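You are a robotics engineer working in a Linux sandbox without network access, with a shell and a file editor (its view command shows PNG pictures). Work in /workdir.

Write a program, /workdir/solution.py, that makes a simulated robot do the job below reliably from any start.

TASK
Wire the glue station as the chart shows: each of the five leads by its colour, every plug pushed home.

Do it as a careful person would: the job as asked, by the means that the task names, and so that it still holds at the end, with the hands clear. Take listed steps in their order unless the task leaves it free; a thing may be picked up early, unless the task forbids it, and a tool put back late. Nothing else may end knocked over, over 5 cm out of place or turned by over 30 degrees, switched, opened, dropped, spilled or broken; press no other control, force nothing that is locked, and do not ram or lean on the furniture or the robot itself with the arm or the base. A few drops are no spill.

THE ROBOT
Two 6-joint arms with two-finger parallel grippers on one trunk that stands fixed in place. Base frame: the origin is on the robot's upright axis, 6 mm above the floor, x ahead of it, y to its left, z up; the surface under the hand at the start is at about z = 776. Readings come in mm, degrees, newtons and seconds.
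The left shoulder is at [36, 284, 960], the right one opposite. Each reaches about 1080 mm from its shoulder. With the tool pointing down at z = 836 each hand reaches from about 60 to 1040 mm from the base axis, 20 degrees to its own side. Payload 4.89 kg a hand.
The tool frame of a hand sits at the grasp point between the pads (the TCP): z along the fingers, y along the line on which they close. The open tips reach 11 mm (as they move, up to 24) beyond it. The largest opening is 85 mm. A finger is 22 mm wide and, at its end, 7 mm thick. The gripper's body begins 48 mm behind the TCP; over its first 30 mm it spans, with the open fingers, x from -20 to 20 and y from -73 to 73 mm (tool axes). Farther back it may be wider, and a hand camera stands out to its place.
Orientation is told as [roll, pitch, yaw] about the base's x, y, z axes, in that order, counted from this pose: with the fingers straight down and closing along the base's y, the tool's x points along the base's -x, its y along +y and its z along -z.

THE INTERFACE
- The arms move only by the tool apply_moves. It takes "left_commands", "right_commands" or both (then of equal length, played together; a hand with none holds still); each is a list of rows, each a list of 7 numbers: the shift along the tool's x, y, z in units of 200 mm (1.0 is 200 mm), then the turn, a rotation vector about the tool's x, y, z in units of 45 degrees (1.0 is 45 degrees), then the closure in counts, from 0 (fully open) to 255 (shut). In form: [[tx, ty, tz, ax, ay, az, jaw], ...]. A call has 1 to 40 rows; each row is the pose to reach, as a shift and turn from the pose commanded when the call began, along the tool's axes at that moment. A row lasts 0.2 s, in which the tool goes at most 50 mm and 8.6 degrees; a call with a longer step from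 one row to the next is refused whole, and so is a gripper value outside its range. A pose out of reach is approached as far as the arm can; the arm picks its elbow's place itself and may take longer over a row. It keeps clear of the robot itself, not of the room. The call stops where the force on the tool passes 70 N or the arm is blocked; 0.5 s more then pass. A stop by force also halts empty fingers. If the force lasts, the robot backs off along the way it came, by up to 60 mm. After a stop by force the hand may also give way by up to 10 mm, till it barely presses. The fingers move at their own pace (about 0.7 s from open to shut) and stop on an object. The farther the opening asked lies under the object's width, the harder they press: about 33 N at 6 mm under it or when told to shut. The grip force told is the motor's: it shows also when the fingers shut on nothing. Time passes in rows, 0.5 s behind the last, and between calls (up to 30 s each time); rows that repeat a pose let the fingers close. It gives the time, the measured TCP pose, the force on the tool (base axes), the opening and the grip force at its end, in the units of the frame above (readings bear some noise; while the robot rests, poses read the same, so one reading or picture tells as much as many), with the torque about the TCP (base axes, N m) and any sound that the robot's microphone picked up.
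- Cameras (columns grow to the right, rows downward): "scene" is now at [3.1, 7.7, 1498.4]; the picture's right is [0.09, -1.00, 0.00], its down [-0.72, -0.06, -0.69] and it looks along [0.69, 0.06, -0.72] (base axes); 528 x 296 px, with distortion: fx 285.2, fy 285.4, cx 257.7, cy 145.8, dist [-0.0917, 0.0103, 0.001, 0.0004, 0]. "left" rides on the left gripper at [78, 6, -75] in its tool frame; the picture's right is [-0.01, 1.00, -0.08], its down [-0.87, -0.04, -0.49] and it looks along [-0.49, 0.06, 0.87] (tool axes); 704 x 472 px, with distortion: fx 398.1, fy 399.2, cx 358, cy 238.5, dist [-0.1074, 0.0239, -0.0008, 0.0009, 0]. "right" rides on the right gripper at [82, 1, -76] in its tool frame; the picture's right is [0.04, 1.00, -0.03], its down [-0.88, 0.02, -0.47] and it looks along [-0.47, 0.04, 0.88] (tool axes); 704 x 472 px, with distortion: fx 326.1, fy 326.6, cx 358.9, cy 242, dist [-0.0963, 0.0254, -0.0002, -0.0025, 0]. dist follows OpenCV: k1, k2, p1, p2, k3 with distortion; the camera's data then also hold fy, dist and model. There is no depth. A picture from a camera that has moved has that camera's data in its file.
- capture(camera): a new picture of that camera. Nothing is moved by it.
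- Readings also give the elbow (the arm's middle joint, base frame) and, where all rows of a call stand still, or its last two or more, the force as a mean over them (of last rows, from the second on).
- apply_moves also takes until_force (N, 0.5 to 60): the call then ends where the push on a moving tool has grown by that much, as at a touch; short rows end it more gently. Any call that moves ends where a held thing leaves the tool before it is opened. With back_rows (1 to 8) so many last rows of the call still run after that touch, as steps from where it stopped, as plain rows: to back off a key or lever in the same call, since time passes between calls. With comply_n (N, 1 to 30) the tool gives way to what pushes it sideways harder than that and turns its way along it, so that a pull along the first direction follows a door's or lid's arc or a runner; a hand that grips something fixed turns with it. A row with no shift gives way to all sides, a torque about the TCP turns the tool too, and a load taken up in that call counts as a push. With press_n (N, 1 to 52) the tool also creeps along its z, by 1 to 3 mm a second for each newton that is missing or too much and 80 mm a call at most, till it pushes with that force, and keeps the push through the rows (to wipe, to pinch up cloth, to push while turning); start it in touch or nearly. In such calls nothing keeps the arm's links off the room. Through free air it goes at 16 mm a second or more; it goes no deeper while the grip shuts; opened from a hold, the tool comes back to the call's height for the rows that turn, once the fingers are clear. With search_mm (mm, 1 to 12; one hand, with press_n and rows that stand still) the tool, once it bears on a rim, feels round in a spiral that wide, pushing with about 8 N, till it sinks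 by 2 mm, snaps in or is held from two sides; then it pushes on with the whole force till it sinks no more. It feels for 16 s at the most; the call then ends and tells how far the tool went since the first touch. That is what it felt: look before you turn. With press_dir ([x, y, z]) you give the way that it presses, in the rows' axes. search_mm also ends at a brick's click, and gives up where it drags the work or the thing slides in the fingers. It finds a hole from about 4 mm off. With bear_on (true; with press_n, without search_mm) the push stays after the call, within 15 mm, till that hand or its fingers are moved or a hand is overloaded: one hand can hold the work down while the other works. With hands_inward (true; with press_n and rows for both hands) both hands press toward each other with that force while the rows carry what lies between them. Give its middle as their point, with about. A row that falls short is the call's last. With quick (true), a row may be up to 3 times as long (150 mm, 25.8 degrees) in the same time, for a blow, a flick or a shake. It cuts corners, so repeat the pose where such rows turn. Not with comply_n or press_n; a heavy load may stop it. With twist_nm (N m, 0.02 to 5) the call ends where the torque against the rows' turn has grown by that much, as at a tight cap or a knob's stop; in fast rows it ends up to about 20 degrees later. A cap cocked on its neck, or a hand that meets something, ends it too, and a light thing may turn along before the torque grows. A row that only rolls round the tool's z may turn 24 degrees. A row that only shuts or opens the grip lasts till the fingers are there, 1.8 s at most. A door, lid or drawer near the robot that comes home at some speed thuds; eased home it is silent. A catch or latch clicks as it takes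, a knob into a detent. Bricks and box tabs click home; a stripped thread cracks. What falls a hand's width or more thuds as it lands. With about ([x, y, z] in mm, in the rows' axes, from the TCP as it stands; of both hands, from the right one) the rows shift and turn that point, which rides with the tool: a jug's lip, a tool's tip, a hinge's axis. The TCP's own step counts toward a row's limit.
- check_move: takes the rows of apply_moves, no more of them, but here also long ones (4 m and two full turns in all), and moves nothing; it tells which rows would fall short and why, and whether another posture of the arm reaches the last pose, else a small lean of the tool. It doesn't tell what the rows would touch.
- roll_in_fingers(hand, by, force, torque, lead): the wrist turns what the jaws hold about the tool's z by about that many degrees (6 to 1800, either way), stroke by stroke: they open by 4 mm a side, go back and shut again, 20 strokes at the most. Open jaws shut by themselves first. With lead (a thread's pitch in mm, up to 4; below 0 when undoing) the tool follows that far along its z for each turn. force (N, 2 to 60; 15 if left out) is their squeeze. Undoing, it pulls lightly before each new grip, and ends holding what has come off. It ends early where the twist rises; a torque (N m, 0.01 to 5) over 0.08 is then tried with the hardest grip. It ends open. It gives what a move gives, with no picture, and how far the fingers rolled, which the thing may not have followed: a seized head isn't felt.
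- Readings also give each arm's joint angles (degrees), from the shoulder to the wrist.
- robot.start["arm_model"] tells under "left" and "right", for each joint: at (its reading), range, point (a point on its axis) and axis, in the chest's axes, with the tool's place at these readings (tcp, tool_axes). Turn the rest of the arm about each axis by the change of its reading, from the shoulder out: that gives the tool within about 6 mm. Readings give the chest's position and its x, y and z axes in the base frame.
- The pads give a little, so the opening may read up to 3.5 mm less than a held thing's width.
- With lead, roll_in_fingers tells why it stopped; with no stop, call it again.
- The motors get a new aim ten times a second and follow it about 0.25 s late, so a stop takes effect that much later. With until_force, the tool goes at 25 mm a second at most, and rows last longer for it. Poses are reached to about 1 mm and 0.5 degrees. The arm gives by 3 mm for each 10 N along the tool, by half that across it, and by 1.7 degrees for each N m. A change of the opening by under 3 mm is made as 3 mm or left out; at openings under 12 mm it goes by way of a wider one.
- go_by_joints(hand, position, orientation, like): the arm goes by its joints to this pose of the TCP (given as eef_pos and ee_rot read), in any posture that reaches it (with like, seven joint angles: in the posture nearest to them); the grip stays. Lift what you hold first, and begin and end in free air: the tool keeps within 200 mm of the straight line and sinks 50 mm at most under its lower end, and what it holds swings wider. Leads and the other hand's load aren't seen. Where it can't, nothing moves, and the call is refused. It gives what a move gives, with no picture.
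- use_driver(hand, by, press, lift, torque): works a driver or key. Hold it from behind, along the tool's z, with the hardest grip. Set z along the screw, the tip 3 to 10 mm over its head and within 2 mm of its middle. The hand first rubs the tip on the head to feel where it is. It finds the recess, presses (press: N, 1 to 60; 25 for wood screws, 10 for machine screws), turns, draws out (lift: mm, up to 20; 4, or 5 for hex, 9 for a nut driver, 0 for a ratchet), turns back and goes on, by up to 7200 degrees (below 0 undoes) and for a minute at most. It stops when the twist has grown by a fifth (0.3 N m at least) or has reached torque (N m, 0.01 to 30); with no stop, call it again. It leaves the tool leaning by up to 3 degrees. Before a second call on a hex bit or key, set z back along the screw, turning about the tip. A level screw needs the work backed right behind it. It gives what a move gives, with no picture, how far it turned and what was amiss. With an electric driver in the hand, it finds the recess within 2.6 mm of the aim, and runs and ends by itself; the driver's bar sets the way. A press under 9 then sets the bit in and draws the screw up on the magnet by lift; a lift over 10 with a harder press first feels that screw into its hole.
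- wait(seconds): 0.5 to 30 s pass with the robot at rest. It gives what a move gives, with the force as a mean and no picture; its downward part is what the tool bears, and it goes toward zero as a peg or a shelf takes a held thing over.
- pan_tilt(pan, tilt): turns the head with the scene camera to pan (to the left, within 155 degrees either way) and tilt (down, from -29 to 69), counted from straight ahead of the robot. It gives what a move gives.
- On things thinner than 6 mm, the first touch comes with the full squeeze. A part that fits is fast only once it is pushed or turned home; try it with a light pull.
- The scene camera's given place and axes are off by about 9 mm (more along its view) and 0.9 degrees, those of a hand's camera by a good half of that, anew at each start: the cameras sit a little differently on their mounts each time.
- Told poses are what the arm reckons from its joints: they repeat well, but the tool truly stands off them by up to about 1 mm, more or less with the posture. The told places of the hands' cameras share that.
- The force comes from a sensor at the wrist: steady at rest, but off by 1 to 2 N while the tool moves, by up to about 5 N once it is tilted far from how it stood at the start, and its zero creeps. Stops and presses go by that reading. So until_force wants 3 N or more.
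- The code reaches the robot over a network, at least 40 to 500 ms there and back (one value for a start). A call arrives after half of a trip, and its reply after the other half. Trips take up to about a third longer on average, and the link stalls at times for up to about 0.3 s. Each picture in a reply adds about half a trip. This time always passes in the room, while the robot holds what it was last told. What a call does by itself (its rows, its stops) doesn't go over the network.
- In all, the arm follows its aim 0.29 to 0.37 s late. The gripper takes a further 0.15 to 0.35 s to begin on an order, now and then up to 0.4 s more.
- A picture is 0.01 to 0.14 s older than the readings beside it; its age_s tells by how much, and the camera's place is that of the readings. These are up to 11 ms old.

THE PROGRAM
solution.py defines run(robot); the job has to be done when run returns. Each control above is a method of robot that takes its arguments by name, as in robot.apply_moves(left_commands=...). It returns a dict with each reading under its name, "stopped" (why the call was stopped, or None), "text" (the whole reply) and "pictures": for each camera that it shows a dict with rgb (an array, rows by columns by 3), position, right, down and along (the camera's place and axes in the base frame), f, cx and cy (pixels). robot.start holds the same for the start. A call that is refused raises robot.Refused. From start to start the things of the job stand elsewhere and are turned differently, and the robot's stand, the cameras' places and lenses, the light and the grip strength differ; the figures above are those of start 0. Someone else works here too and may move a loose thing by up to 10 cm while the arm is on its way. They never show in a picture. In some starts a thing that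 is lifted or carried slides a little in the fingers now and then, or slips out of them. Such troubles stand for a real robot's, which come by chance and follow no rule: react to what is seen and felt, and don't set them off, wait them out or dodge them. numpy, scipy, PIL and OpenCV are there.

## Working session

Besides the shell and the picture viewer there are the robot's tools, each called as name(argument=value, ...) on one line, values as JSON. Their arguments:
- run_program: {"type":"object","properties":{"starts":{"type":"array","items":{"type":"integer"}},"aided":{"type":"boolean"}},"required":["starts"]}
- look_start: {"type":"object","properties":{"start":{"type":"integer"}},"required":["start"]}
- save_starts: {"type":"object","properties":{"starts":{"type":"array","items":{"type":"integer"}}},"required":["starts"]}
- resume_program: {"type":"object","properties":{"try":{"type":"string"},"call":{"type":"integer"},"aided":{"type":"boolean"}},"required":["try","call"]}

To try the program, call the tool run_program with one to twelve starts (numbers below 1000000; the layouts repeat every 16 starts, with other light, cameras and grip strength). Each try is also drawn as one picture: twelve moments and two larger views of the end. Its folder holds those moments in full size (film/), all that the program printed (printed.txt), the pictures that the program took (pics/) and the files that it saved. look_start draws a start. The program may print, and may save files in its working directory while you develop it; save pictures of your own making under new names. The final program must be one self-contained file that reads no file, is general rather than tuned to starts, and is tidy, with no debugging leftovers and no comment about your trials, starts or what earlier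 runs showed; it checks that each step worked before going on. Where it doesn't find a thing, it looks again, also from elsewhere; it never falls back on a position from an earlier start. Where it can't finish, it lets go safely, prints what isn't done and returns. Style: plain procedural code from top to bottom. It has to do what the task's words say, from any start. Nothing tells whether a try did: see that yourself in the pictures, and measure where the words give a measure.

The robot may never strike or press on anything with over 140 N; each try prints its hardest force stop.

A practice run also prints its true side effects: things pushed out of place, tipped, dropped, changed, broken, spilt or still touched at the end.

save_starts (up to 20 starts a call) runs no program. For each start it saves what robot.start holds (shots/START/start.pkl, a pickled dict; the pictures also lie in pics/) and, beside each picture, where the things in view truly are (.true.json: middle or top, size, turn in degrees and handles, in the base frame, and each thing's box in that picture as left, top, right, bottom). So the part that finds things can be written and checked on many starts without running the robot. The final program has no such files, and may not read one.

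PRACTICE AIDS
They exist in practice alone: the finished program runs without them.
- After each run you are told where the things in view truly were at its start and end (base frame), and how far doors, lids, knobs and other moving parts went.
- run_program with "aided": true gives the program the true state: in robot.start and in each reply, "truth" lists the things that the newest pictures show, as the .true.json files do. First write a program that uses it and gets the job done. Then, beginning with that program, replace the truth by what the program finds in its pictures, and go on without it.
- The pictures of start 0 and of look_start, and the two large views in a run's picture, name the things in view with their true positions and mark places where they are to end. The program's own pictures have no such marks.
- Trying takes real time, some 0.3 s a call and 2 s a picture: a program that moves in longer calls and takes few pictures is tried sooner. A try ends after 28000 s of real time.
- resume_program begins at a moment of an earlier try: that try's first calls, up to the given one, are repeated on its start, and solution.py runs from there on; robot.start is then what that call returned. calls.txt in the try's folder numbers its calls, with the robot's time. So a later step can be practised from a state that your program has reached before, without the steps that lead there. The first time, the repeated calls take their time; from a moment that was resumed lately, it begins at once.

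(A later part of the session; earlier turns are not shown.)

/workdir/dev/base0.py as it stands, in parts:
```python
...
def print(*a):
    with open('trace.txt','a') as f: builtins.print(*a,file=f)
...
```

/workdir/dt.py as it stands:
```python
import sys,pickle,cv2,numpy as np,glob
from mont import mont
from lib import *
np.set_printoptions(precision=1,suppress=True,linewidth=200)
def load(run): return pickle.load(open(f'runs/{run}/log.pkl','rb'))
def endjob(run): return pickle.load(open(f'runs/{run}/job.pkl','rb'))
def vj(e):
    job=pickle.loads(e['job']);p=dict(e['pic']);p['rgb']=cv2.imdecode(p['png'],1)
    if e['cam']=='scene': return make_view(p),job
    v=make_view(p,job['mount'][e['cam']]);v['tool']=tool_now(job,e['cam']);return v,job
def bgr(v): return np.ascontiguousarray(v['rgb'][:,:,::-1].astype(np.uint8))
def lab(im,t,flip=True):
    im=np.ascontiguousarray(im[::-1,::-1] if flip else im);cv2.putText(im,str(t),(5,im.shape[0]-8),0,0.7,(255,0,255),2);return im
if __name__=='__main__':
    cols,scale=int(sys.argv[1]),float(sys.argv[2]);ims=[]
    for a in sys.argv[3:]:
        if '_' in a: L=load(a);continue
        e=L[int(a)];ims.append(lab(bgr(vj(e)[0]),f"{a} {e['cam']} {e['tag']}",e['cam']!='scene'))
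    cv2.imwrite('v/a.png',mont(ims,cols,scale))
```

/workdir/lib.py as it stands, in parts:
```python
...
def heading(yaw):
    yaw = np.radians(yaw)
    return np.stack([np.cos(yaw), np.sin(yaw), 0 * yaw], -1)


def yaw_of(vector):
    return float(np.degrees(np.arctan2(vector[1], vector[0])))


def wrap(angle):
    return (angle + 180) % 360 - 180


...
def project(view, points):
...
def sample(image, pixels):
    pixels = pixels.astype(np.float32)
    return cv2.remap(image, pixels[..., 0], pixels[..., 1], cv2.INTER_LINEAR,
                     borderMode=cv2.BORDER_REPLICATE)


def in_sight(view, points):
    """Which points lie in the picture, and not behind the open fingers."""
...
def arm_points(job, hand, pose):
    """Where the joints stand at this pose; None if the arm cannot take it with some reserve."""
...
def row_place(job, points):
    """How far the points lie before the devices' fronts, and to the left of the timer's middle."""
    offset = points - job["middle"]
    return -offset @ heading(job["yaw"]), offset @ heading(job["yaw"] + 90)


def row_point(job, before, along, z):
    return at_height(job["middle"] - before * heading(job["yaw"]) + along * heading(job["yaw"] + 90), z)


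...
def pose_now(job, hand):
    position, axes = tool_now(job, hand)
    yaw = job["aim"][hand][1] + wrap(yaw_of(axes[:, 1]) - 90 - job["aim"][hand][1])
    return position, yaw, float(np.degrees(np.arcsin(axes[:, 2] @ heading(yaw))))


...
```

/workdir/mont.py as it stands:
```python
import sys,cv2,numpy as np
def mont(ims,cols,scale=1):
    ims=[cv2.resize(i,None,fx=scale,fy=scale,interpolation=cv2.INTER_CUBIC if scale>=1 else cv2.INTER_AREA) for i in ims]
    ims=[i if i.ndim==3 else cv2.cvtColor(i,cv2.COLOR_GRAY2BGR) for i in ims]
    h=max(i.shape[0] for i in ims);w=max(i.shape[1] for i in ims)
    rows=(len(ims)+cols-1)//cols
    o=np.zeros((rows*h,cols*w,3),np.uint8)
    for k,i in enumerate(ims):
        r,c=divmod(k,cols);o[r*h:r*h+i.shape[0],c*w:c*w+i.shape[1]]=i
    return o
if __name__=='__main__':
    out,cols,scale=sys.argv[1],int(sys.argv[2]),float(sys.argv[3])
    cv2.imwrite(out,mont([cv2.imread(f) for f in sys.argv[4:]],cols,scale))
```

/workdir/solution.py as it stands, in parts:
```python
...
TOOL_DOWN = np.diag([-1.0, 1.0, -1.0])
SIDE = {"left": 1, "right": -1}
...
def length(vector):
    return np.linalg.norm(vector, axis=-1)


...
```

View /workdir/v/a.png

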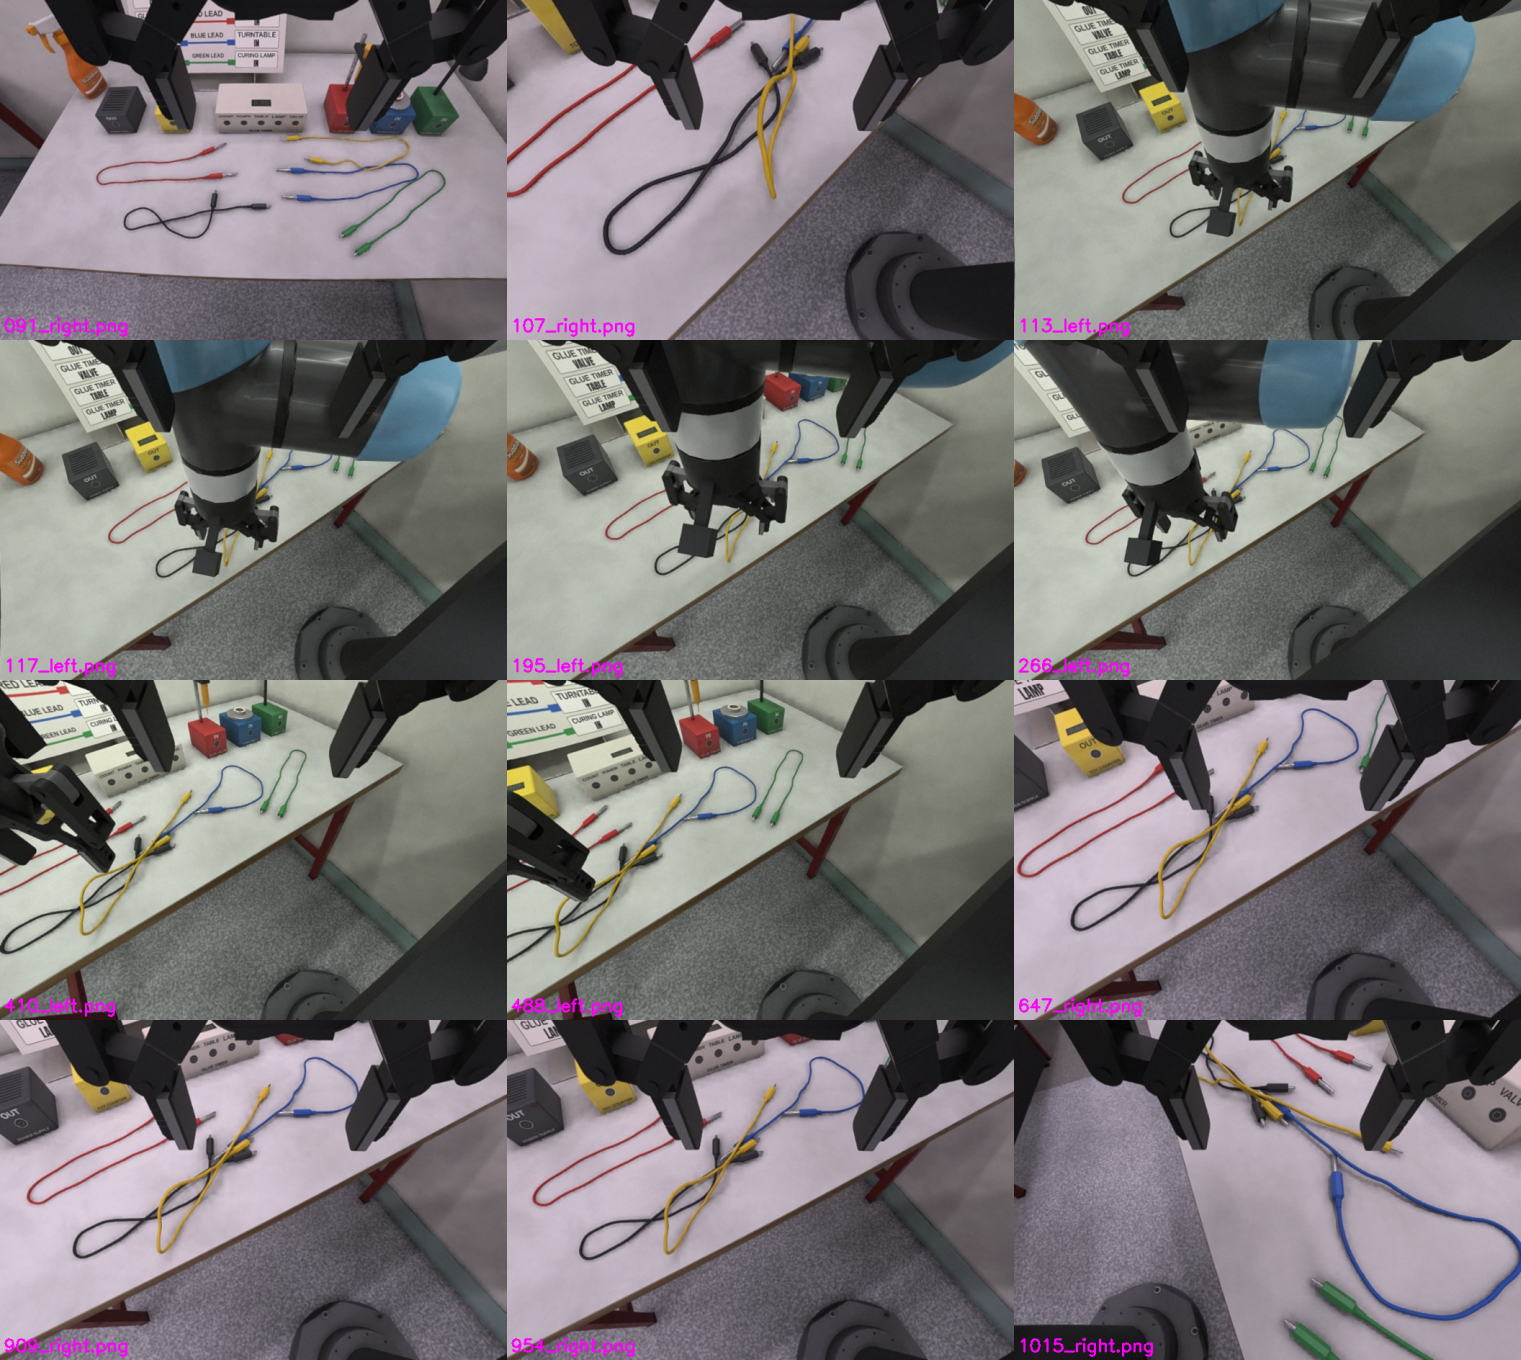

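```bash
cd /workdir && python - <<'E'
import json,glob,numpy as np
np.set_printoptions(precision=2,suppress=True)
for n in (91,105,107,110,113,117,189,195,266,342,410,476,488,579,641,644,647,713,844,954,1009,1012):
    f=glob.glob(f'runs/029_start75/pics/{n:03d}_*.json')[0];d=json.load(open(f));print(f[22:],np.round(d['position']),np.array(d['along']))
E
cat mkres.py; cat > dev/p1.py <<'E'
def run(robot):
    print({k: v for k, v in robot.start.items() if k not in ('pictures', 'arm_model', 'text')})
    r = robot.wait(seconds=0.5); print(r['text'])
    ax = Rotation.from_euler("xyz", r["right_ee_rot"], degrees=True).as_matrix() @ TOOL_DOWN
    rows = [list(np.array([0, 0, 30.0 * k]) @ ax / 200) + [0, 0, 0, 0] for k in range(1, 11)]
    print(robot.check_move(right_commands=rows)['text'])
    r = robot.apply_moves(right_commands=rows); print(r['text']); print('STOPPED', r['stopped'], list(r))
E
cat src/[a-y]_*.py dev/p1.py > solution.py
```

```text
091_right.json [ 383.  140. 1209.] [ 0.51  0.09 -0.86]
105_right.json [389. 391. 933.] [ 0.35 -0.25 -0.9 ]
107_right.json [388. 391. 933.] [ 0.35 -0.25 -0.9 ]
110_left.json [ 294.  387. 1177.] [ 0.47 -0.28 -0.84]
113_left.json [ 294.  387. 1177.] [ 0.47 -0.28 -0.84]
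117_left.json [ 294.  387. 1177.] [ 0.47 -0.28 -0.84]
189_left.json [ 294.  384. 1150.] [ 0.46 -0.29 -0.84]
195_left.json [ 294.  381. 1150.] [ 0.46 -0.29 -0.84]
266_left.json [ 242.  308. 1192.] [ 0.46 -0.29 -0.84]
342_left.json [ 217.  221. 1141.] [ 0.49 -0.3  -0.82]
410_left.json [ 237.  189. 1091.] [ 0.51 -0.31 -0.8 ]
476_left.json [ 249.  154. 1100.] [ 0.49 -0.31 -0.82]
488_left.json [ 258.  151. 1097.] [ 0.48 -0.32 -0.82]
579_left.json [ 239.   93. 1124.] [ 0.51 -0.16 -0.84]
641_left.json [ 228.   69. 1129.] [ 0.52 -0.11 -0.85]
644_left.json [ 228.   68. 1129.] [ 0.52 -0.1  -0.85]
647_right.json [ 326.  269. 1037.] [ 0.43 -0.19 -0.88]
713_right.json [ 332.  270. 1052.] [ 0.44 -0.17 -0.88]
844_right.json [ 325.  270. 1050.] [ 0.44 -0.15 -0.88]
954_right.json [ 326.  271. 1051.] [ 0.44 -0.16 -0.88]
1009_right.json [ 406.  278. 1093.] [ 0.34 -0.34 -0.87]
1012_right.json [ 412.  301. 1140.] [ 0.46 -0.2  -0.87]
import sys,pickle,base64,zlib
# mkres.py body.py RUN:pic ...
S={}
for a in sys.argv[2:]:
    r,i=a.split(':');e=pickle.load(open(f'runs/{r}/log.pkl','rb'))[int(i)];j=pickle.loads(e['job']);S[j['now']['time_s']]=e['job'];print(a,'call',e['call'],j['now']['time_s'])
open('dev/m2.py','w').write(f'''
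import pickle,base64,zlib
def resume(robot):
    S=pickle.loads(zlib.decompress(base64.b64decode({base64.b64encode(zlib.compress(pickle.dumps(S)))!r})))
    job=pickle.loads(S[min(S,key=lambda t:abs(t-robot.start['time_s']))]);job['robot']=robot;job['now'].update(robot.start)
    for h in SIDE:
        if length(job['aim'][h][0]-tool_now(job,h)[0])>2: job['aim'][h]=pose_now(job,h)
    return job
'''+open('src/z_run.py').read()+open(sys.argv[1]).read())
```

resume_program(try="029_start75", call=85)

```text
start 75: the program ran to its end; ended at 157 s after 3 calls; force stops 0; side effects: none; picture: runs/030_start75/film.png
truly, at the start (base frame, mm): black lead middle [522.0, 322.0, 761.0]; black plug middle [572.0, 154.0, 763.0], turned -82.0 degrees; black plug middle [575.0, 251.0, 763.0], turned 100.0 degrees; yellow lead middle [751.0, -90.0, 761.0]; yellow plug middle [703.0, 34.0, 763.0], turned 173.0 degrees; yellow plug middle [763.0, 91.0, 763.0], turned -168.0 degrees; red lead middle [630.0, 426.0, 759.0]; red plug middle [638.0, 248.0, 763.0], turned 26.0 degrees; red plug middle [711.0, 281.0, 763.0], turned -129.0 degrees; blue lead middle [665.0, -86.0, 760.0]; blue plug middle [601.0, 72.0, 763.0], turned -26.0 degrees; blue plug middle [669.0, 88.0, 763.0], turned -8.0 degrees; green lead middle [619.0, -167.0, 759.0]; green plug middle [504.0, -54.0, 763.0], turned 49.0 degrees; green plug middle [537.0, -30.0, 763.0], turned -144.0 degrees
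truly, at the end (base frame, mm): black lead middle [502.0, 358.0, 761.0]; black plug middle [535.0, 205.0, 763.0], turned -91.0 degrees; black plug middle [575.0, 246.0, 763.0], turned -122.0 degrees; yellow lead middle [514.0, 264.0, 780.0]; yellow plug middle [554.0, 198.0, 764.0], turned -163.0 degrees; yellow plug middle [659.0, 109.0, 763.0], turned -138.0 degrees; red lead middle [630.0, 426.0, 759.0]; red plug middle [638.0, 248.0, 763.0], turned 26.0 degrees; red plug middle [711.0, 281.0, 763.0], turned -129.0 degrees; blue lead middle [631.0, 13.0, 761.0]; blue plug middle [588.0, 81.0, 763.0], turned -112.0 degrees; blue plug middle [561.0, 214.0, 763.0], turned -74.0 degrees; green lead middle [619.0, -167.0, 759.0]; green plug middle [504.0, -54.0, 763.0], turned 49.0 degrees; green plug middle [537.0, -30.0, 763.0], turned -144.0 degrees
truly, parts that move: bench cleaner bottle trigger turns from 0 (shut) to 20 (open) degrees: -0 at the start, -0 to -0 on the way, -0 at the end
 'head pan, tilt': [10.9, 46.8]}
time_s: 155.6
left_eef_pos: [378.9, 338.9, 1120.1]
left_ee_rot: [0.1, -12.2, -30.0]
left_contact_force: [0.4, -0.2, -0.3]
left_mean force: [0.38, -0.18, -0.32]
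left_torque: [0.02, 0.05, -0.01]
left_opening: 85.2
left_grip_force: 0.1
left_joint angles: [-17.0, -34.9, 0.0, 120.0, 93.5, 81.2, -46.3]
left_elbow: [-171.0, 341.9, 1308.1]
right_eef_pos: [445.3, 338.8, 851.6]
right_ee_rot: [0.0, 0.4, -40.3]
right_contact_force: [0.0, 0.4, -0.2]
right_mean force: [-0.34, 0.23, -0.13]
right_torque: [-0.05, 0.0, -0.02]
right_opening: 85.2
right_grip_force: 0.1
right_joint angles: [53.9, 57.7, 0.0, 46.0, 103.8, 89.6, 94.2]
right_elbow: [265.9, -124.9, 1187.0]
chest position: [-0.1, -0.1, 959.9]
chest axes: [[1.0, 0.0, 0.0], [0.0, 1.0, 0.0], [0.0, 0.0, 1.0]]
head pan, tilt: [10.9, 46.8]
right hand would fall short: row 1, 2, 3, 4, 5, 6, 7, 8, 9, 10 (row 1: the arm would meet the other arm; short by 30.0 mm and 0.0 degrees; no clear posture reaches the last pose from here; it does with the tool turned by [30.0, 3.0, 0.0] degrees about the base axes)
time_s: 156.5
left_eef_pos: [378.9, 338.9, 1120.1]
left_ee_rot: [0.1, -12.2, -30.0]
left_contact_force: [0.4, 0.0, -0.1]
left_torque: [0.0, 0.05, -0.01]
left_opening: 85.2
left_grip_force: 0.0
left_joint angles: [-17.0, -34.9, 0.0, 120.0, 93.5, 81.2, -46.3]
left_elbow: [-171.0, 341.9, 1308.1]
right_eef_pos: [445.3, 338.8, 851.6]
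right_ee_rot: [0.0, 0.4, -40.3]
right_contact_force: [-0.5, 0.1, -0.2]
right_torque: [-0.02, -0.07, -0.02]
right_opening: 85.2
right_grip_force: 0.2
right_joint angles: [53.9, 57.7, 0.0, 46.0, 103.8, 89.6, 94.2]
right_elbow: [265.9, -124.9, 1187.0]
right hand out of reach, approached as far as the arm can: row 1 (row 1: the arm would meet the other arm; short by 30.0 mm and 0.0 degrees)
right joints allow a turn about the tool's z of: [80.0, -260.0]
chest position: [-0.1, -0.1, 959.9]
chest axes: [[1.0, 0.0, 0.0], [0.0, 1.0, 0.0], [0.0, 0.0, 1.0]]
head pan, tilt: [10.9, 46.8]
STOPPED None ['stopped', 'text', 'time_s', 'left_eef_pos', 'left_ee_rot', 'left_contact_force', 'left_torque', 'left_opening', 'left_grip_force', 'left_joint angles', 'left_elbow', 'right_eef_pos', 'right_ee_rot', 'right_contact_force', 'right_torque', 'right_opening', 'right_grip_force', 'right_joint angles', 'right_elbow', 'right hand out of reach, approached as far as the arm can', "right joints allow a turn about the tool's z of", 'chest position', 'chest axes', 'head pan, tilt', 'pictures']
```

```bash
cd /workdir && cp /tmp/solution_029.py solution.py; python - <<'E'
from dt import *
import os,re
for d in sorted(glob.glob('runs/0*_start*')):
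    if d[5:8] not in('018','024','027') : continue
    seen=set()
    for i,e in enumerate(load(d[5:])):
        n=pickle.loads(e['job'])['now']
        for k,v in n.items():
            if 'reach' in k and (k,v) not in seen: seen.add((k,v));print(d[5:],i,e['tag'],k[:5],v[:150])
    keys=globals().setdefault('K',set());keys|=set(n)
print(K)
# nearest approach of the working hand (TCP..wrist) to the parked one's axis
for d in sorted(glob.glob('runs/02[47]_start*')):
    best=(1e9,)
    for l in open(d+'/trace.txt'):
        m=re.search(r' (\w+) (left|right) n=\d+ (\[.*?\]) (\[.*?\])',l)
        if m:
            p=np.array(eval(m[3]));R=Rotation.from_euler('xyz',eval(m[4]),degrees=True).as_matrix()@TOOL_DOWN
            pts=p-np.outer([0,100,200,330],R[:,2]);dd=length(pts[:,:2]-[380,-SIDE[m[2]]*340]).min()
            if dd<best[0]: best=(round(dd),m[1],m[2],m[3],m[4])
    print(d[5:],best)
E
```

```text
{'stopped in row 15 (left hand)', 'time_s', 'the right forearm leant on something, up to 17 N', 'stopped in row 14 (right hand)', 'stopped in row 7 (left hand)', 'stopped in row 18 (left hand)', 'stopped in row 12 (left hand)', 'stopped in row 5 (left hand)', 'stopped in row 8 (right hand)', 'right_mean force', 'arm_model', 'right_joint angles', 'head pan, tilt', 'stopped in row 3 (right hand)', 'the right forearm leant on something, up to 36 N', 'right_eef_pos', 'stopped in row 15 (right hand)', 'stopped in row 6 (left hand)', 'stopped in row 16 (left hand)', 'stopped in row 10 (right hand)', 'left_elbow', 'stopped in row 9 (left hand)', 'left_joint angles', 'right_opening', 'stopped in row 13 (right hand)', 'taken', 'stopped in row 16 (right hand)', 'left_contact_force', 'text', 'chest position', 'stopped in row 2 (right hand)', 'chest axes', 'stopped in row 3 (left hand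)', 'stopped in row 11 (right hand)', 'stopped in row 22 (left hand)', 'heard', 'stopped in row 1 (left hand)', 'left_grip_force', "left joints allow a turn about the tool's z of", 'stopped in row 10 (left hand)', "right joints allow a turn about the tool's z of", 'stopped', 'stopped in row 7 (right hand)', 'stopped in row 18 (right hand)', 'truth', 'left_opening', 'left_ee_rot', 'stopped in row 4 (left hand)', 'stopped in row 5 (right hand)', 'stopped in row 17 (left hand)', 'stopped in row 4 (right hand)', 'stopped in row 20 (right hand)', 'right_grip_force', 'right_contact_force', 'left_torque', 'right_elbow', 'right_ee_rot', 'left_mean force', 'stopped in row 8 (left hand)', 'stops so far', 'stopped in row 11 (left hand)', 'stopped in row 13 (left hand)', 'stopped in row 6 (right hand)', 'stopped in row 9 (right hand)', 'left_eef_pos', 'stopped in row 1 (right hand)', 'stopped in row 14 (left hand)', 'stopped in row 17 (right hand)', 'stopped in row 12 (right hand)', 'right_torque'}
024_start32 (279, 'take', 'left', '[665.0, -64.4, 806.0]', '[0.1, -22.5, 61.7]')
024_start33 (212, 'get_clear', 'right', '[700.7, 206.0, 1017.0]', '[-0.2, -29.9, 3.6]')
024_start34 (95, 'measure_lie', 'left', '[454.1, -281.1, 850.4]', '[0.0, -3.0, -96.2]')
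024_start36 (262, 'view_row', 'right', '[761.0, 116.7, 951.2]', '[0.1, -37.9, -10.0]')
024_start37 (166, 'get_clear', 'right', '[651.9, 226.3, 1026.5]', '[-0.1, -29.9, 4.6]')
024_start38 (171, 'get_clear', 'right', '[641.1, 217.3, 1034.1]', '[-0.2, -29.8, 6.4]')
024_start39 (151, 'nudge', 'left', '[530.1, -363.0, 790.9]', '[-0.2, -0.1, 58.8]')
024_start40 (169, 'measure_lie', 'left', '[523.2, -251.0, 934.5]', '[0.0, -2.7, -88.5]')
024_start44 (218, 'measure_lie', 'left', '[610.5, -313.0, 899.5]', '[0.0, -15.1, -63.3]')
024_start45 (270, 'nudge', 'left', '[773.9, -204.8, 876.2]', '[0.2, -30.1, -3.1]')
024_start46 (266, 'nudge', 'right', '[766.1, 205.2, 887.8]', '[0.0, -29.9, 4.0]')
024_start47 (233, 'view_row', 'left', '[678.7, -103.8, 943.8]', '[-0.1, -38.4, 6.9]')
027_start48 (225, 'nudge', 'left', '[725.5, -216.1, 888.7]', '[0.2, -30.0, -3.8]')
027_start49 (214, 'get_clear', 'right', '[701.3, 204.7, 1016.6]', '[0.3, -30.0, 3.2]')
027_start50 (141, 'measure_lie', 'left', '[527.7, -331.3, 840.8]', '[-0.1, -14.9, -68.3]')
027_start51 (226, 'view_row', 'left', '[750.2, -164.0, 927.9]', '[0.1, -38.1, 7.1]')
027_start52 (260, 'view_row', 'right', '[762.8, 117.3, 951.3]', '[-0.1, -38.2, -10.2]')
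027_start53 (165, 'get_clear', 'right', '[650.2, 225.9, 1024.8]', '[-0.2, -29.9, 4.8]')
027_start54 (173, 'get_clear', 'right', '[642.5, 217.0, 1035.5]', '[0.1, -29.9, 6.4]')
027_start55 (169, 'nudge', 'left', '[532.3, -263.6, 728.8]', '[0.1, 0.2, -171.9]')
027_start56 (254, 'nudge', 'right', '[749.6, 197.5, 912.2]', '[-0.3, -30.1, 3.3]')
027_start57 (158, 'nudge', 'right', '[503.8, 239.5, 786.6]', '[0.2, 0.1, 171.9]')
027_start58 (270, 'view_row', 'left', '[797.0, -148.9, 840.0]', '[-0.3, -38.2, 8.4]')
027_start59 (163, 'view_row', 'right', '[653.1, 176.6, 914.1]', '[-0.1, -38.0, -4.6]')
```

```bash
cd /workdir && python - <<'E'
from dt import *
import os,re
for d in sorted(glob.glob('runs/0*_start*')):
    if d[5:8] <'013' or not os.path.exists(d+'/log.pkl') : continue
    seen=set();L=load(d[5:])
    for i,e in enumerate(L):
        if 'job' not in e: continue
        j=pickle.loads(e['job']);n=j['now']
        for k,v in n.items():
            if 'leant' in k and k not in seen: seen.add(k);print(d[5:],i,e['tag'],L[i-1]['call'],e['call'],k,v,'mid',j['middle'],round(j['yaw']),j.get('edge'))
E
```

```text
027_start57 75 measure_lie 312 314 the right forearm leant on something, up to 36 N  mid [789.9  86.4 798.3] 2 352.0
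027_start57 76 find_hole 314 322 the right forearm leant on something, up to 17 N  mid [789.9  86.4 798.3] 2 352.0
```

```bash
cd /workdir && awk '/#310 pic/,/#322 /' runs/027_start57/trace.txt | cut -c1-210; python - <<'E'
from dt import *
L=load('027_start57')
for i in (74,75,76):
    v,j=vj(L[i]);n=j['now'];pose=pose_now(j,'right');P=arm_points(j,'right',pose)
    print(i,pose,n['right_joint angles'],n['right_elbow']);print(P);print(np.array(row_place(j,P)))
print(j['sockets']['right'])
E
python dt.py 3 0.72 027_start57 73 74 75; cp v/a.png v/b.png; python - <<'E'
import cv2,numpy as np
a=cv2.imread('/workdir/v/b.png');b=cv2.imread('/workdir/runs/027_start57/pics/000_scene.png');b=cv2.resize(b,None,fx=2,fy=2)
b=np.pad(b,((0,0),(0,max(a.shape[1]-b.shape[1],0)),(0,0)))[:,:a.shape[1]];cv2.imwrite('/workdir/v/a.png',np.vstack([a,b]))
E
```

```text
  #310 pic 73 right overview
choose_grip (left) -> {cost:59.25, kind:cable, point:[ 737.9 -250.3  757.6], yaw:2.33, tilt:15, opening:37.27, back:184, flip:0, draw:0.00}
choose_grip (right) -> {cost:0.00, kind:work, point:[ 764.9 -345.   757.1], yaw:-7.67, tilt:30.00, opening:19.00, back:0, flip:0, draw:0.00}
PLUG green [ 766.3 -345.2  763.4] -8 1.35
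  #311 t=704/955 travel right n=16 [746.8, -342.7, 902.2] [0.2, -2.9, -1.7] F [0.5, -0.5, -0.3] op 85.3 g0  
  #312 pic 74 right inspect_plug
inspect_plug (right) -> ({..}, {colour:green, middle:[ 766.5 -345.6  763.4], yaw:-5.84, score:1.37, pitch:0.00, raised:0.00, hanging:False})
choose_grip (right) -> {cost:0.00, kind:work, point:[ 764.9 -345.5  757.1], yaw:-5.84, tilt:30.00, opening:19.00, back:0, flip:0, draw:0.00}
  #313 t=707/960 measure_lie right n=4 [736.4, -440.3, 902.4] [0.3, -3.0, -1.5] F [0.4, -0.6, -0.1] op 85.3 g0  stopped in row 4 (right hand): the arm was blocked (forearm on something ou
  #314 pic 75 right measure_lie
measure_lie (right, {..}, {colour:green, middle:[ 766.5 -345.6  763.4], yaw:-5.84, score:1.37, pitch:0.00, raised:0.00, hanging:False}) -> None
choose_grip (right) -> {cost:0.00, kind:work, point:[ 764.9 -345.5  757.1], yaw:-5.84, tilt:30.00, opening:19.00, back:0, flip:0, draw:0.00}
  #315 t=710/962 travel right n=8 [752.7, -344.5, 807.6] [0.0, -29.9, -5.6] F [2.1, -1.6, -1.1] op 19.2 g0  
  #316 t=713/965 reach_down right n=12 [753.2, -344.7, 783.6] [0.0, -29.9, -5.6] F [2.3, -1.6, -1.3] op 19.2 g0  stopped in row 12 (right hand): the force on the tool changed by as much as
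reach_down (right) -> -0.09
  #317 t=714/965 nudge right n=1 [753.3, -344.5, 784.5] [0.0, -29.9, -5.6] F [1.8, -1.9, -1.5] op 19.2 g0  
  #318 t=716/967 nudge right n=3 [753.3, -344.4, 784.5] [0.0, -29.9, -6.1] F [2.2, -1.9, -1.6] op 13.3 g21  
  #319 t=718/969 nudge right n=3 [753.3, -344.4, 784.5] [0.0, -29.9, -6.1] F [2.4, -1.9, -1.4] op 13.3 g52  
take (right) -> 27.42
  #320 t=728/1006 carry right n=13 [760.2, -363.5, 819.5] [-0.1, -30.0, 2.2] F [1.8, -1.0, -1.3] op 13.3 g53  
  #321 t=729/1009 find_hole right n=2 [764.9, -363.6, 820.1] [-0.1, -30.0, 2.2] F [1.8, -1.0, -2.2] op 13.3 g52  
  #322 pic 76 right find_hole
74 (array([ 746.8, -342.7,  902.2]), np.float64(-1.689881370992351), 2.9000176377404285) [-4.9, 31.2, 0.0, 87.0, 121.1, 89.7, -3.2] [280.2, -432.1, 1324.0]
[[  60.1 -420.   959.9]
 [  71.7 -282.5  959.9]
 [  71.7 -282.5  959.9]
 [ 279.5 -431.4 1323.7]
 [ 624.1 -460.5 1139. ]
 [ 634.7 -333.9 1139. ]
 [ 739.3 -342.4 1044.3]]
[[ 748.5  731.7  731.7  529.7  186.4  171.1   66.9]
 [-478.3 -341.4 -341.4 -498.1 -540.2 -414.1 -426.6]]
75 (array([ 736.4, -440.3,  902.4]), np.float64(-1.4842990700365826), 3.0000410486989004) [-13.5, 29.4, 0.0, 89.9, 122.2, 89.1, -12.0] [264.1, -462.1, 1329.9]
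[[  60.1 -419.5  959.9]
 [  92.1 -285.3  959.9]
 [  92.1 -285.3  959.9]
 [ 264.3 -461.  1330.4]
 [ 597.1 -540.4 1139. ]
 [ 626.5 -416.8 1139. ]
 [ 728.9 -440.1 1044.3]]
[[ 748.5  711.4  711.4  546.   216.4  182.4   80.9]
 [-477.8 -344.9 -344.9 -527.  -619.  -496.6 -523.8]]
76 (array([ 764.9, -363.6,  820.1]), np.float64(2.1499999619228105), 30.000037787520323) [-8.1, 37.0, 0.0, 107.4, 174.1, 85.0, -8.9] [313.9, -448.9, 1299.1]
[[  60.  -419.9  959.9]
 [  79.5 -283.3  959.9]
 [  79.5 -283.3  959.9]
 [ 314.1 -449.2 1299.3]
 [ 539.9 -481.6  980.4]
 [ 557.8 -355.8  980.3]
 [ 693.8 -366.2  943.2]]
[[ 748.6  723.9  723.9  495.7  271.4  248.7  113.2]
 [-478.2 -342.5 -342.5 -517.1 -558.1 -433.1 -448.7]]
{'COUNT': array([786.2, 178. , 798.4]), 'POWER': array([788. , 132.2, 798.4]), 'TABLE': array([789.8,  86.4, 798.4]), 'LAMP': array([791.7,  40.6, 798.2]), 'VALVE': array([793.5,  -5.2, 798.2]), 'glue valve': array([ 798. , -124.7,  798.4]), 'turntable': array([ 802.4, -243.1,  798.4]), 'curing lamp': array([ 806.7, -361.5,  798.7]), 'power supply': array([776.3, 462.4, 798.3]), 'toy counter': array([781.7, 307.8, 798.4])}
```

View /workdir/v/a.png

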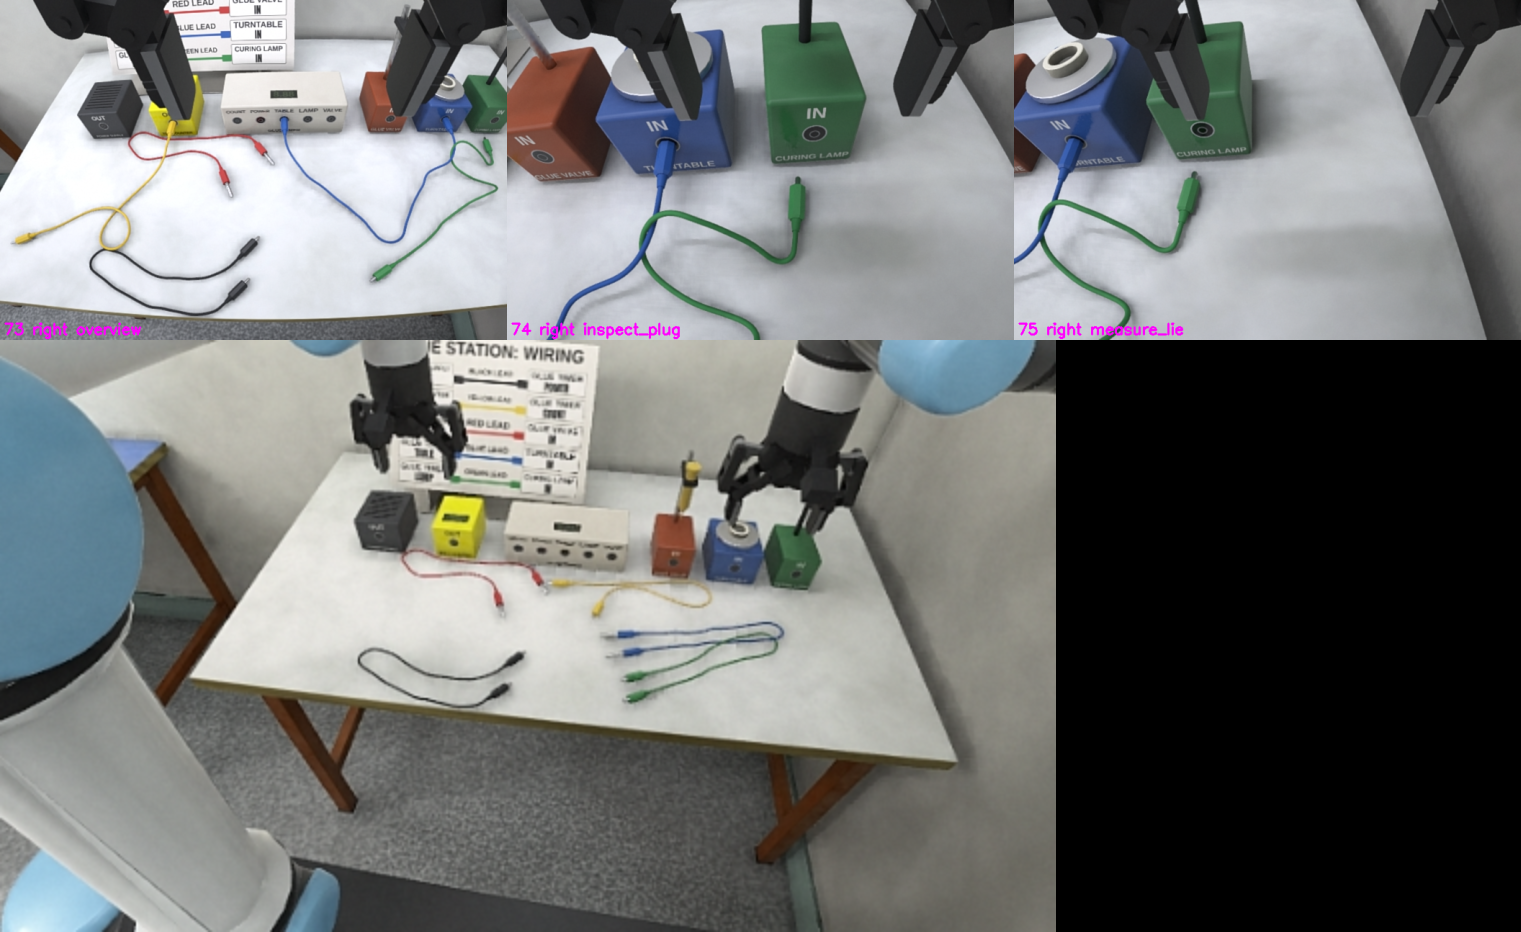

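```bash
cd /workdir; cat > t_wall.py <<'E'
from dt import *
import os,re
ims=[]
runs=sorted([d for d in glob.glob('runs/02[47]_start*')]+['runs/021_start35'][:0],key=lambda d:(int(d[-2:])%16,d))
shown=set()
for d in runs:
    j=endjob(d[5:]);L=load(d[5:]);j['now']=pickle.loads(L[0]['job'])['now'];ext={h:(0,) for h in SIDE}
    for l in open(d+'/trace.txt'):
        m=re.search(r' (\w+) (left|right) n=\d+ (\[.*?\]) (\[.*?\])',l)
        if m and m[1]!='nudge':
            h=m[2];R=Rotation.from_euler('xyz',eval(m[4]),degrees=True).as_matrix()@TOOL_DOWN;yaw=wrap(yaw_of(R[:,1])-90)
            P=arm_points(j,h,(np.array(eval(m[3])),yaw,np.degrees(np.arcsin(R[:,2]@heading(yaw)))))
            if P is not None:
                a=SIDE[h]*row_place(j,P[3:])[1]
                if a.max()>ext[h][0]: ext[h]=(round(a.max()),int(a.argmax())+3,m[1])
    al={n:round(row_place(j,s)[1]) for n,s in j['sockets']['right'].items()}
    k=int(d[-2:])%16
    print(k,d[5:],'mid y %d yaw %d'%(j['middle'][1],j['yaw']),'edge',j['edge'],'lim',round(1.68*j['edge']+70),'lamp',al['curing lamp'],'psu',al['power supply'],ext)
    if k in shown: continue
    shown.add(k);best=None
    b,a=np.mgrid[0:330:2,-400:-800:-1.5];P=row_point(j,0,0,j['table']['right'])-b[...,None]*heading(j['yaw'])+a[...,None]*heading(j['yaw']+90)
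    for e in L[28:]:
        if e['cam']=='right':
            v=vj(e)[0];s=in_sight(v,P[::8,::8]).mean()
            if best is None or s>best[0]+0.02: best=(s,v)
    im=sample(best[1]['rgb'],project(best[1],P));im=np.ascontiguousarray(np.clip(im*170/np.median(im[:,:80]),0,255)[:,:,::-1].astype(np.uint8))
    for t in (500,600,700): cv2.line(im,(int((t-400)/1.5),0),(int((t-400)/1.5),25),(0,0,255),1)
    x=int((-al['curing lamp']+200-400)/1.5);cv2.line(im,(x,60),(x,100),(0,255,0),1)
    ims.append(lab(im,k,False))
cv2.imwrite('v/a.png',mont(ims,4,1.3))
E
python t_wall.py
```

```text
0 024_start32 mid y -6 yaw -3 edge 365.0 lim 683 lamp -459 psu 386 {'left': (533, 4, 'measure_lie'), 'right': (567, 4, 'travel')}
0 027_start48 mid y -7 yaw -3 edge 365.0 lim 683 lamp -460 psu 386 {'left': (595, 4, 'reach_down'), 'right': (564, 4, 'find_hole')}
1 024_start33 mid y 11 yaw 3 edge 323.0 lim 613 lamp -409 psu 343 {'left': (565, 4, 'measure_lie'), 'right': (512, 4, 'travel')}
1 027_start49 mid y 11 yaw 3 edge 322.0 lim 611 lamp -409 psu 343 {'left': (585, 4, 'measure_lie'), 'right': (515, 4, 'travel')}
2 024_start34 mid y -166 yaw -6 edge 323.0 lim 613 lamp -416 psu 349 {'left': (559, 4, 'park'), 'right': (538, 4, 'carry')}
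2 027_start50 mid y -166 yaw -6 edge 323.0 lim 613 lamp -416 psu 349 {'left': (558, 4, 'park'), 'right': (547, 4, 'carry')}
3 027_start51 mid y -141 yaw -3 edge 355.0 lim 666 lamp -452 psu 379 {'left': (596, 4, 'measure_lie'), 'right': (540, 4, 'travel')}
4 024_start36 mid y 92 yaw 0 edge 369.0 lim 690 lamp -465 psu 390 {'left': (556, 4, 'lay_down'), 'right': (580, 4, 'find_hole')}
4 027_start52 mid y 91 yaw 0 edge 368.0 lim 688 lamp -465 psu 390 {'left': (629, 4, 'measure_lie'), 'right': (580, 4, 'find_hole')}
5 024_start37 mid y 30 yaw 4 edge 327.0 lim 619 lamp -420 psu 352 {'left': (561, 4, 'measure_lie'), 'right': (523, 4, 'travel')}
5 027_start53 mid y 31 yaw 4 edge 327.0 lim 619 lamp -419 psu 352 {'left': (587, 4, 'measure_lie'), 'right': (523, 4, 'travel')}
6 024_start38 mid y 27 yaw 6 edge 329.0 lim 623 lamp -417 psu 350 {'left': (608, 4, 'measure_lie'), 'right': (516, 4, 'lay_down')}
6 027_start54 mid y 27 yaw 6 edge 328.0 lim 621 lamp -417 psu 350 {'left': (588, 4, 'measure_lie'), 'right': (512, 4, 'find_hole')}
7 024_start39 mid y -88 yaw -1 edge 324.0 lim 614 lamp -416 psu 350 {'left': (565, 4, 'swing_over'), 'right': (532, 4, 'reach_down')}
7 027_start55 mid y -88 yaw -1 edge 324.0 lim 614 lamp -416 psu 349 {'left': (534, 4, 'park'), 'right': (526, 4, 'lay_down')}
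8 024_start40 mid y -28 yaw 3 edge 364.0 lim 682 lamp -466 psu 391 {'left': (653, 4, 'measure_lie'), 'right': (551, 4, 'travel')}
8 027_start56 mid y -27 yaw 3 edge 364.0 lim 682 lamp -466 psu 391 {'left': (607, 4, 'measure_lie'), 'right': (553, 4, 'travel')}
9 027_start57 mid y 86 yaw 2 edge 352.0 lim 661 lamp -448 psu 376 {'left': (571, 4, 'get_clear'), 'right': (619, 4, 'measure_lie')}
10 027_start58 mid y -129 yaw -2 edge 326.0 lim 618 lamp -410 psu 343 {'left': (612, 4, 'measure_lie'), 'right': (503, 4, 'find_hole')}
11 027_start59 mid y 169 yaw 5 edge 347.0 lim 653 lamp -445 psu 374 {'left': (490, 4, 'reach_down'), 'right': (569, 4, 'park')}
12 024_start44 mid y -18 yaw 1 edge 357.0 lim 670 lamp -450 psu 378 {'left': (615, 4, 'measure_lie'), 'right': (542, 4, 'find_hole')}
13 024_start45 mid y 2 yaw -2 edge 353.0 lim 663 lamp -453 psu 380 {'left': (616, 4, 'measure_lie'), 'right': (560, 4, 'find_hole')}
14 024_start46 mid y -14 yaw 4 edge 366.0 lim 685 lamp -457 psu 384 {'left': (597, 4, 'measure_lie'), 'right': (548, 4, 'travel')}
15 024_start47 mid y -86 yaw -3 edge 366.0 lim 685 lamp -465 psu 390 {'left': (567, 4, 'measure_lie'), 'right': (553, 4, 'travel')}
```

View /workdir/v/a.png

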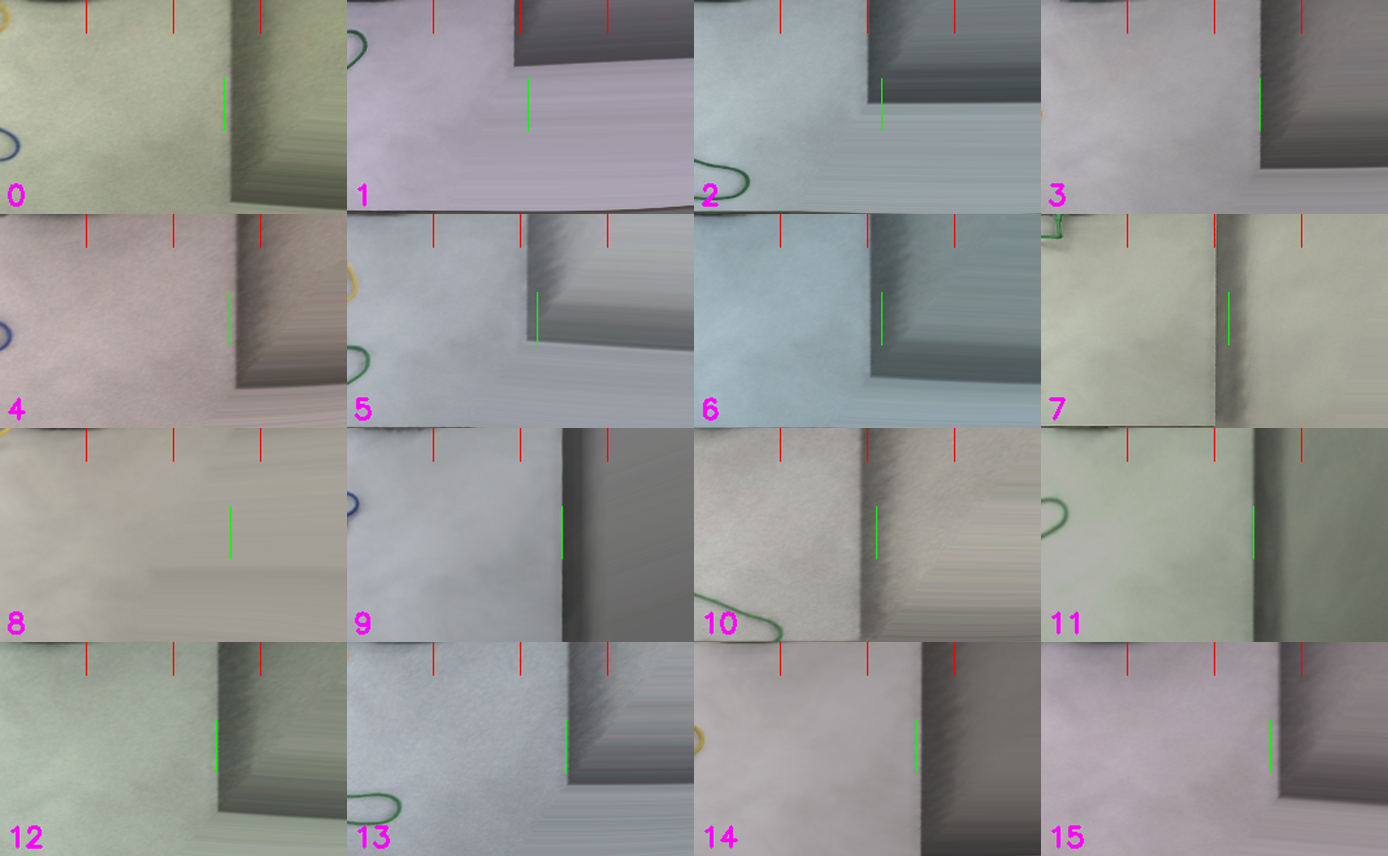

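```bash
cd /workdir && cat > t_wall2.py <<'E'
from dt import *
import os,re,time
for d in sorted(glob.glob('runs/02[47]_start*')+glob.glob('runs/018_start*'),key=lambda d:(int(d[-2:])%16,d)):
    j=endjob(d[5:]);j['now']={'chest position':[0,0,960.]};out=[];prev=None
    end=-1.447*row_place(j,j['sockets']['right']['curing lamp'])[1]
    for l in open(d+'/trace.txt'):
        m=re.search(r'#(\d+) .* (\w+) right n=(\d+) (\[.*?\]) (\[.*?\])',l)
        if not m: continue
        R=Rotation.from_euler('xyz',eval(m[5]),degrees=True).as_matrix()@TOOL_DOWN;yaw=wrap(yaw_of(R[:,1])-90)
        cur=np.r_[eval(m[4]),yaw,np.degrees(np.arcsin(R[:,2]@heading(yaw)))]
        if prev is not None and int(m[3])>3 and min(row_place(j,np.array([prev[:3],cur[:3]]))[1])<-200 and m[2] not in('nudge','wiggle','reach_down','find_hole','push_boot'):
            e=[]
            for p in np.linspace(prev,cur,9):
                P=arm_points(j,'right',(p[:3],*p[3:]));e.append(np.nan if P is None else -row_place(j,P[3:])[1].min())
            if np.isfinite(e).any(): out.append((round(end-29-np.nanmax(e)),int(np.nanargmax(e)),m[2],m[1]))
        prev=cur
    print(d[5:],'limit margin',round(end-29-1.68*j['edge']),'ends',sorted(o for o in out if o[1] in(0,8))[:1],'mid',sorted(o for o in out if 0<o[1]<8)[:1])
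t=time.time();[arm_points(j,'right',(cur[:3],*cur[3:])) for _ in range(20)];print((time.time()-t)/20)
E
python t_wall2.py
```

```text
024_start32 limit margin 23 ends [(69, 0, 'travel', '449')] mid [(146, 4, 'carry', '174')]
027_start48 limit margin 23 ends [(73, 8, 'carry', '266')] mid [(144, 5, 'park', '107')]
018_start17 limit margin 22 ends [(53, 8, 'carry', '238')] mid [(97, 1, 'view_row', '58')]
024_start33 limit margin 21 ends [(52, 0, 'travel', '578')] mid [(46, 5, 'carry', '320')]
027_start49 limit margin 22 ends [(48, 0, 'travel', '597')] mid [(47, 5, 'carry', '299')]
018_start18 limit margin 30 ends [(19, 0, 'travel', '79')] mid [(120, 1, 'view_row', '58')]
024_start34 limit margin 30 ends [(27, 0, 'travel', '106')] mid [(121, 1, 'view_row', '60')]
027_start50 limit margin 30 ends [(18, 0, 'travel', '117')] mid [(119, 1, 'view_row', '60')]
018_start19 limit margin 28 ends [(90, 0, 'travel', '524')] mid [(169, 1, 'view_row', '58')]
027_start51 limit margin 28 ends [(84, 0, 'travel', '578')] mid [(164, 1, 'view_row', '60')]
018_start20 limit margin 25 ends [(60, 0, 'travel', '651')] mid [(89, 1, 'travel', '542')]
024_start36 limit margin 24 ends [(64, 8, 'carry', '233')] mid [(116, 5, 'find_timer', '7')]
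027_start52 limit margin 25 ends [(64, 8, 'carry', '264')] mid [(114, 5, 'find_timer', '7')]
018_start21 limit margin 28 ends [(56, 0, 'travel', '405')] mid [(108, 1, 'view_row', '58')]
024_start37 limit margin 29 ends [(56, 0, 'travel', '500')] mid [(107, 1, 'view_row', '60')]
027_start53 limit margin 29 ends [(55, 0, 'travel', '450')] mid [(107, 1, 'view_row', '60')]
018_start22 limit margin 22 ends [(61, 0, 'travel', '411')] mid [(111, 1, 'view_row', '58')]
024_start38 limit margin 22 ends [(59, 0, 'travel', '88')] mid [(111, 1, 'view_row', '60')]
027_start54 limit margin 23 ends [(63, 8, 'carry', '295')] mid [(113, 1, 'view_row', '60')]
018_start23 limit margin 29 ends [(66, 0, 'travel', '355')] mid [(115, 1, 'view_row', '58')]
024_start39 limit margin 29 ends [(40, 0, 'carry', '442')] mid [(116, 1, 'view_row', '60')]
027_start55 limit margin 29 ends [(27, 0, 'travel', '88')] mid [(114, 1, 'view_row', '60')]
018_start24 limit margin 35 ends [(93, 0, 'travel', '541')] mid [(184, 1, 'view_row', '58')]
024_start40 limit margin 33 ends [(94, 0, 'travel', '466')] mid [(185, 1, 'view_row', '60')]
027_start56 limit margin 34 ends [(92, 0, 'travel', '479')] mid [(181, 1, 'view_row', '60')]
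027_start57 limit margin 28 ends [(0, 0, 'travel', '315')] mid [(133, 6, 'find_timer', '7')]
018_start26 limit margin 16 ends [(60, 0, 'travel', '672')] mid [(104, 1, 'view_row', '58')]
027_start58 limit margin 16 ends [(61, 0, 'travel', '263')] mid [(40, 4, 'carry', '249')]
027_start59 limit margin 33 ends [(46, 0, 'travel', '191')] mid [(111, 2, 'view_row', '60')]
018_start28 limit margin 21 ends [(108, 0, 'travel', '327')] mid [(156, 1, 'view_row', '58')]
024_start44 limit margin 22 ends [(80, 0, 'get_clear', '249')] mid [(155, 1, 'view_row', '60')]
018_start29 limit margin 33 ends [(67, 8, 'carry', '304')] mid [(147, 4, 'find_timer', '7')]
024_start45 limit margin 33 ends [(66, 0, 'travel', '257')] mid [(146, 2, 'view_row', '60')]
018_start30 limit margin 19 ends [(85, 0, 'travel', '390')] mid [(167, 1, 'view_row', '58')]
024_start46 limit margin 18 ends [(85, 0, 'travel', '515')] mid [(167, 1, 'view_row', '60')]
024_start47 limit margin 29 ends [(92, 0, 'travel', '578')] mid [(177, 1, 'view_row', '60')]
0.0006269097328186035
```

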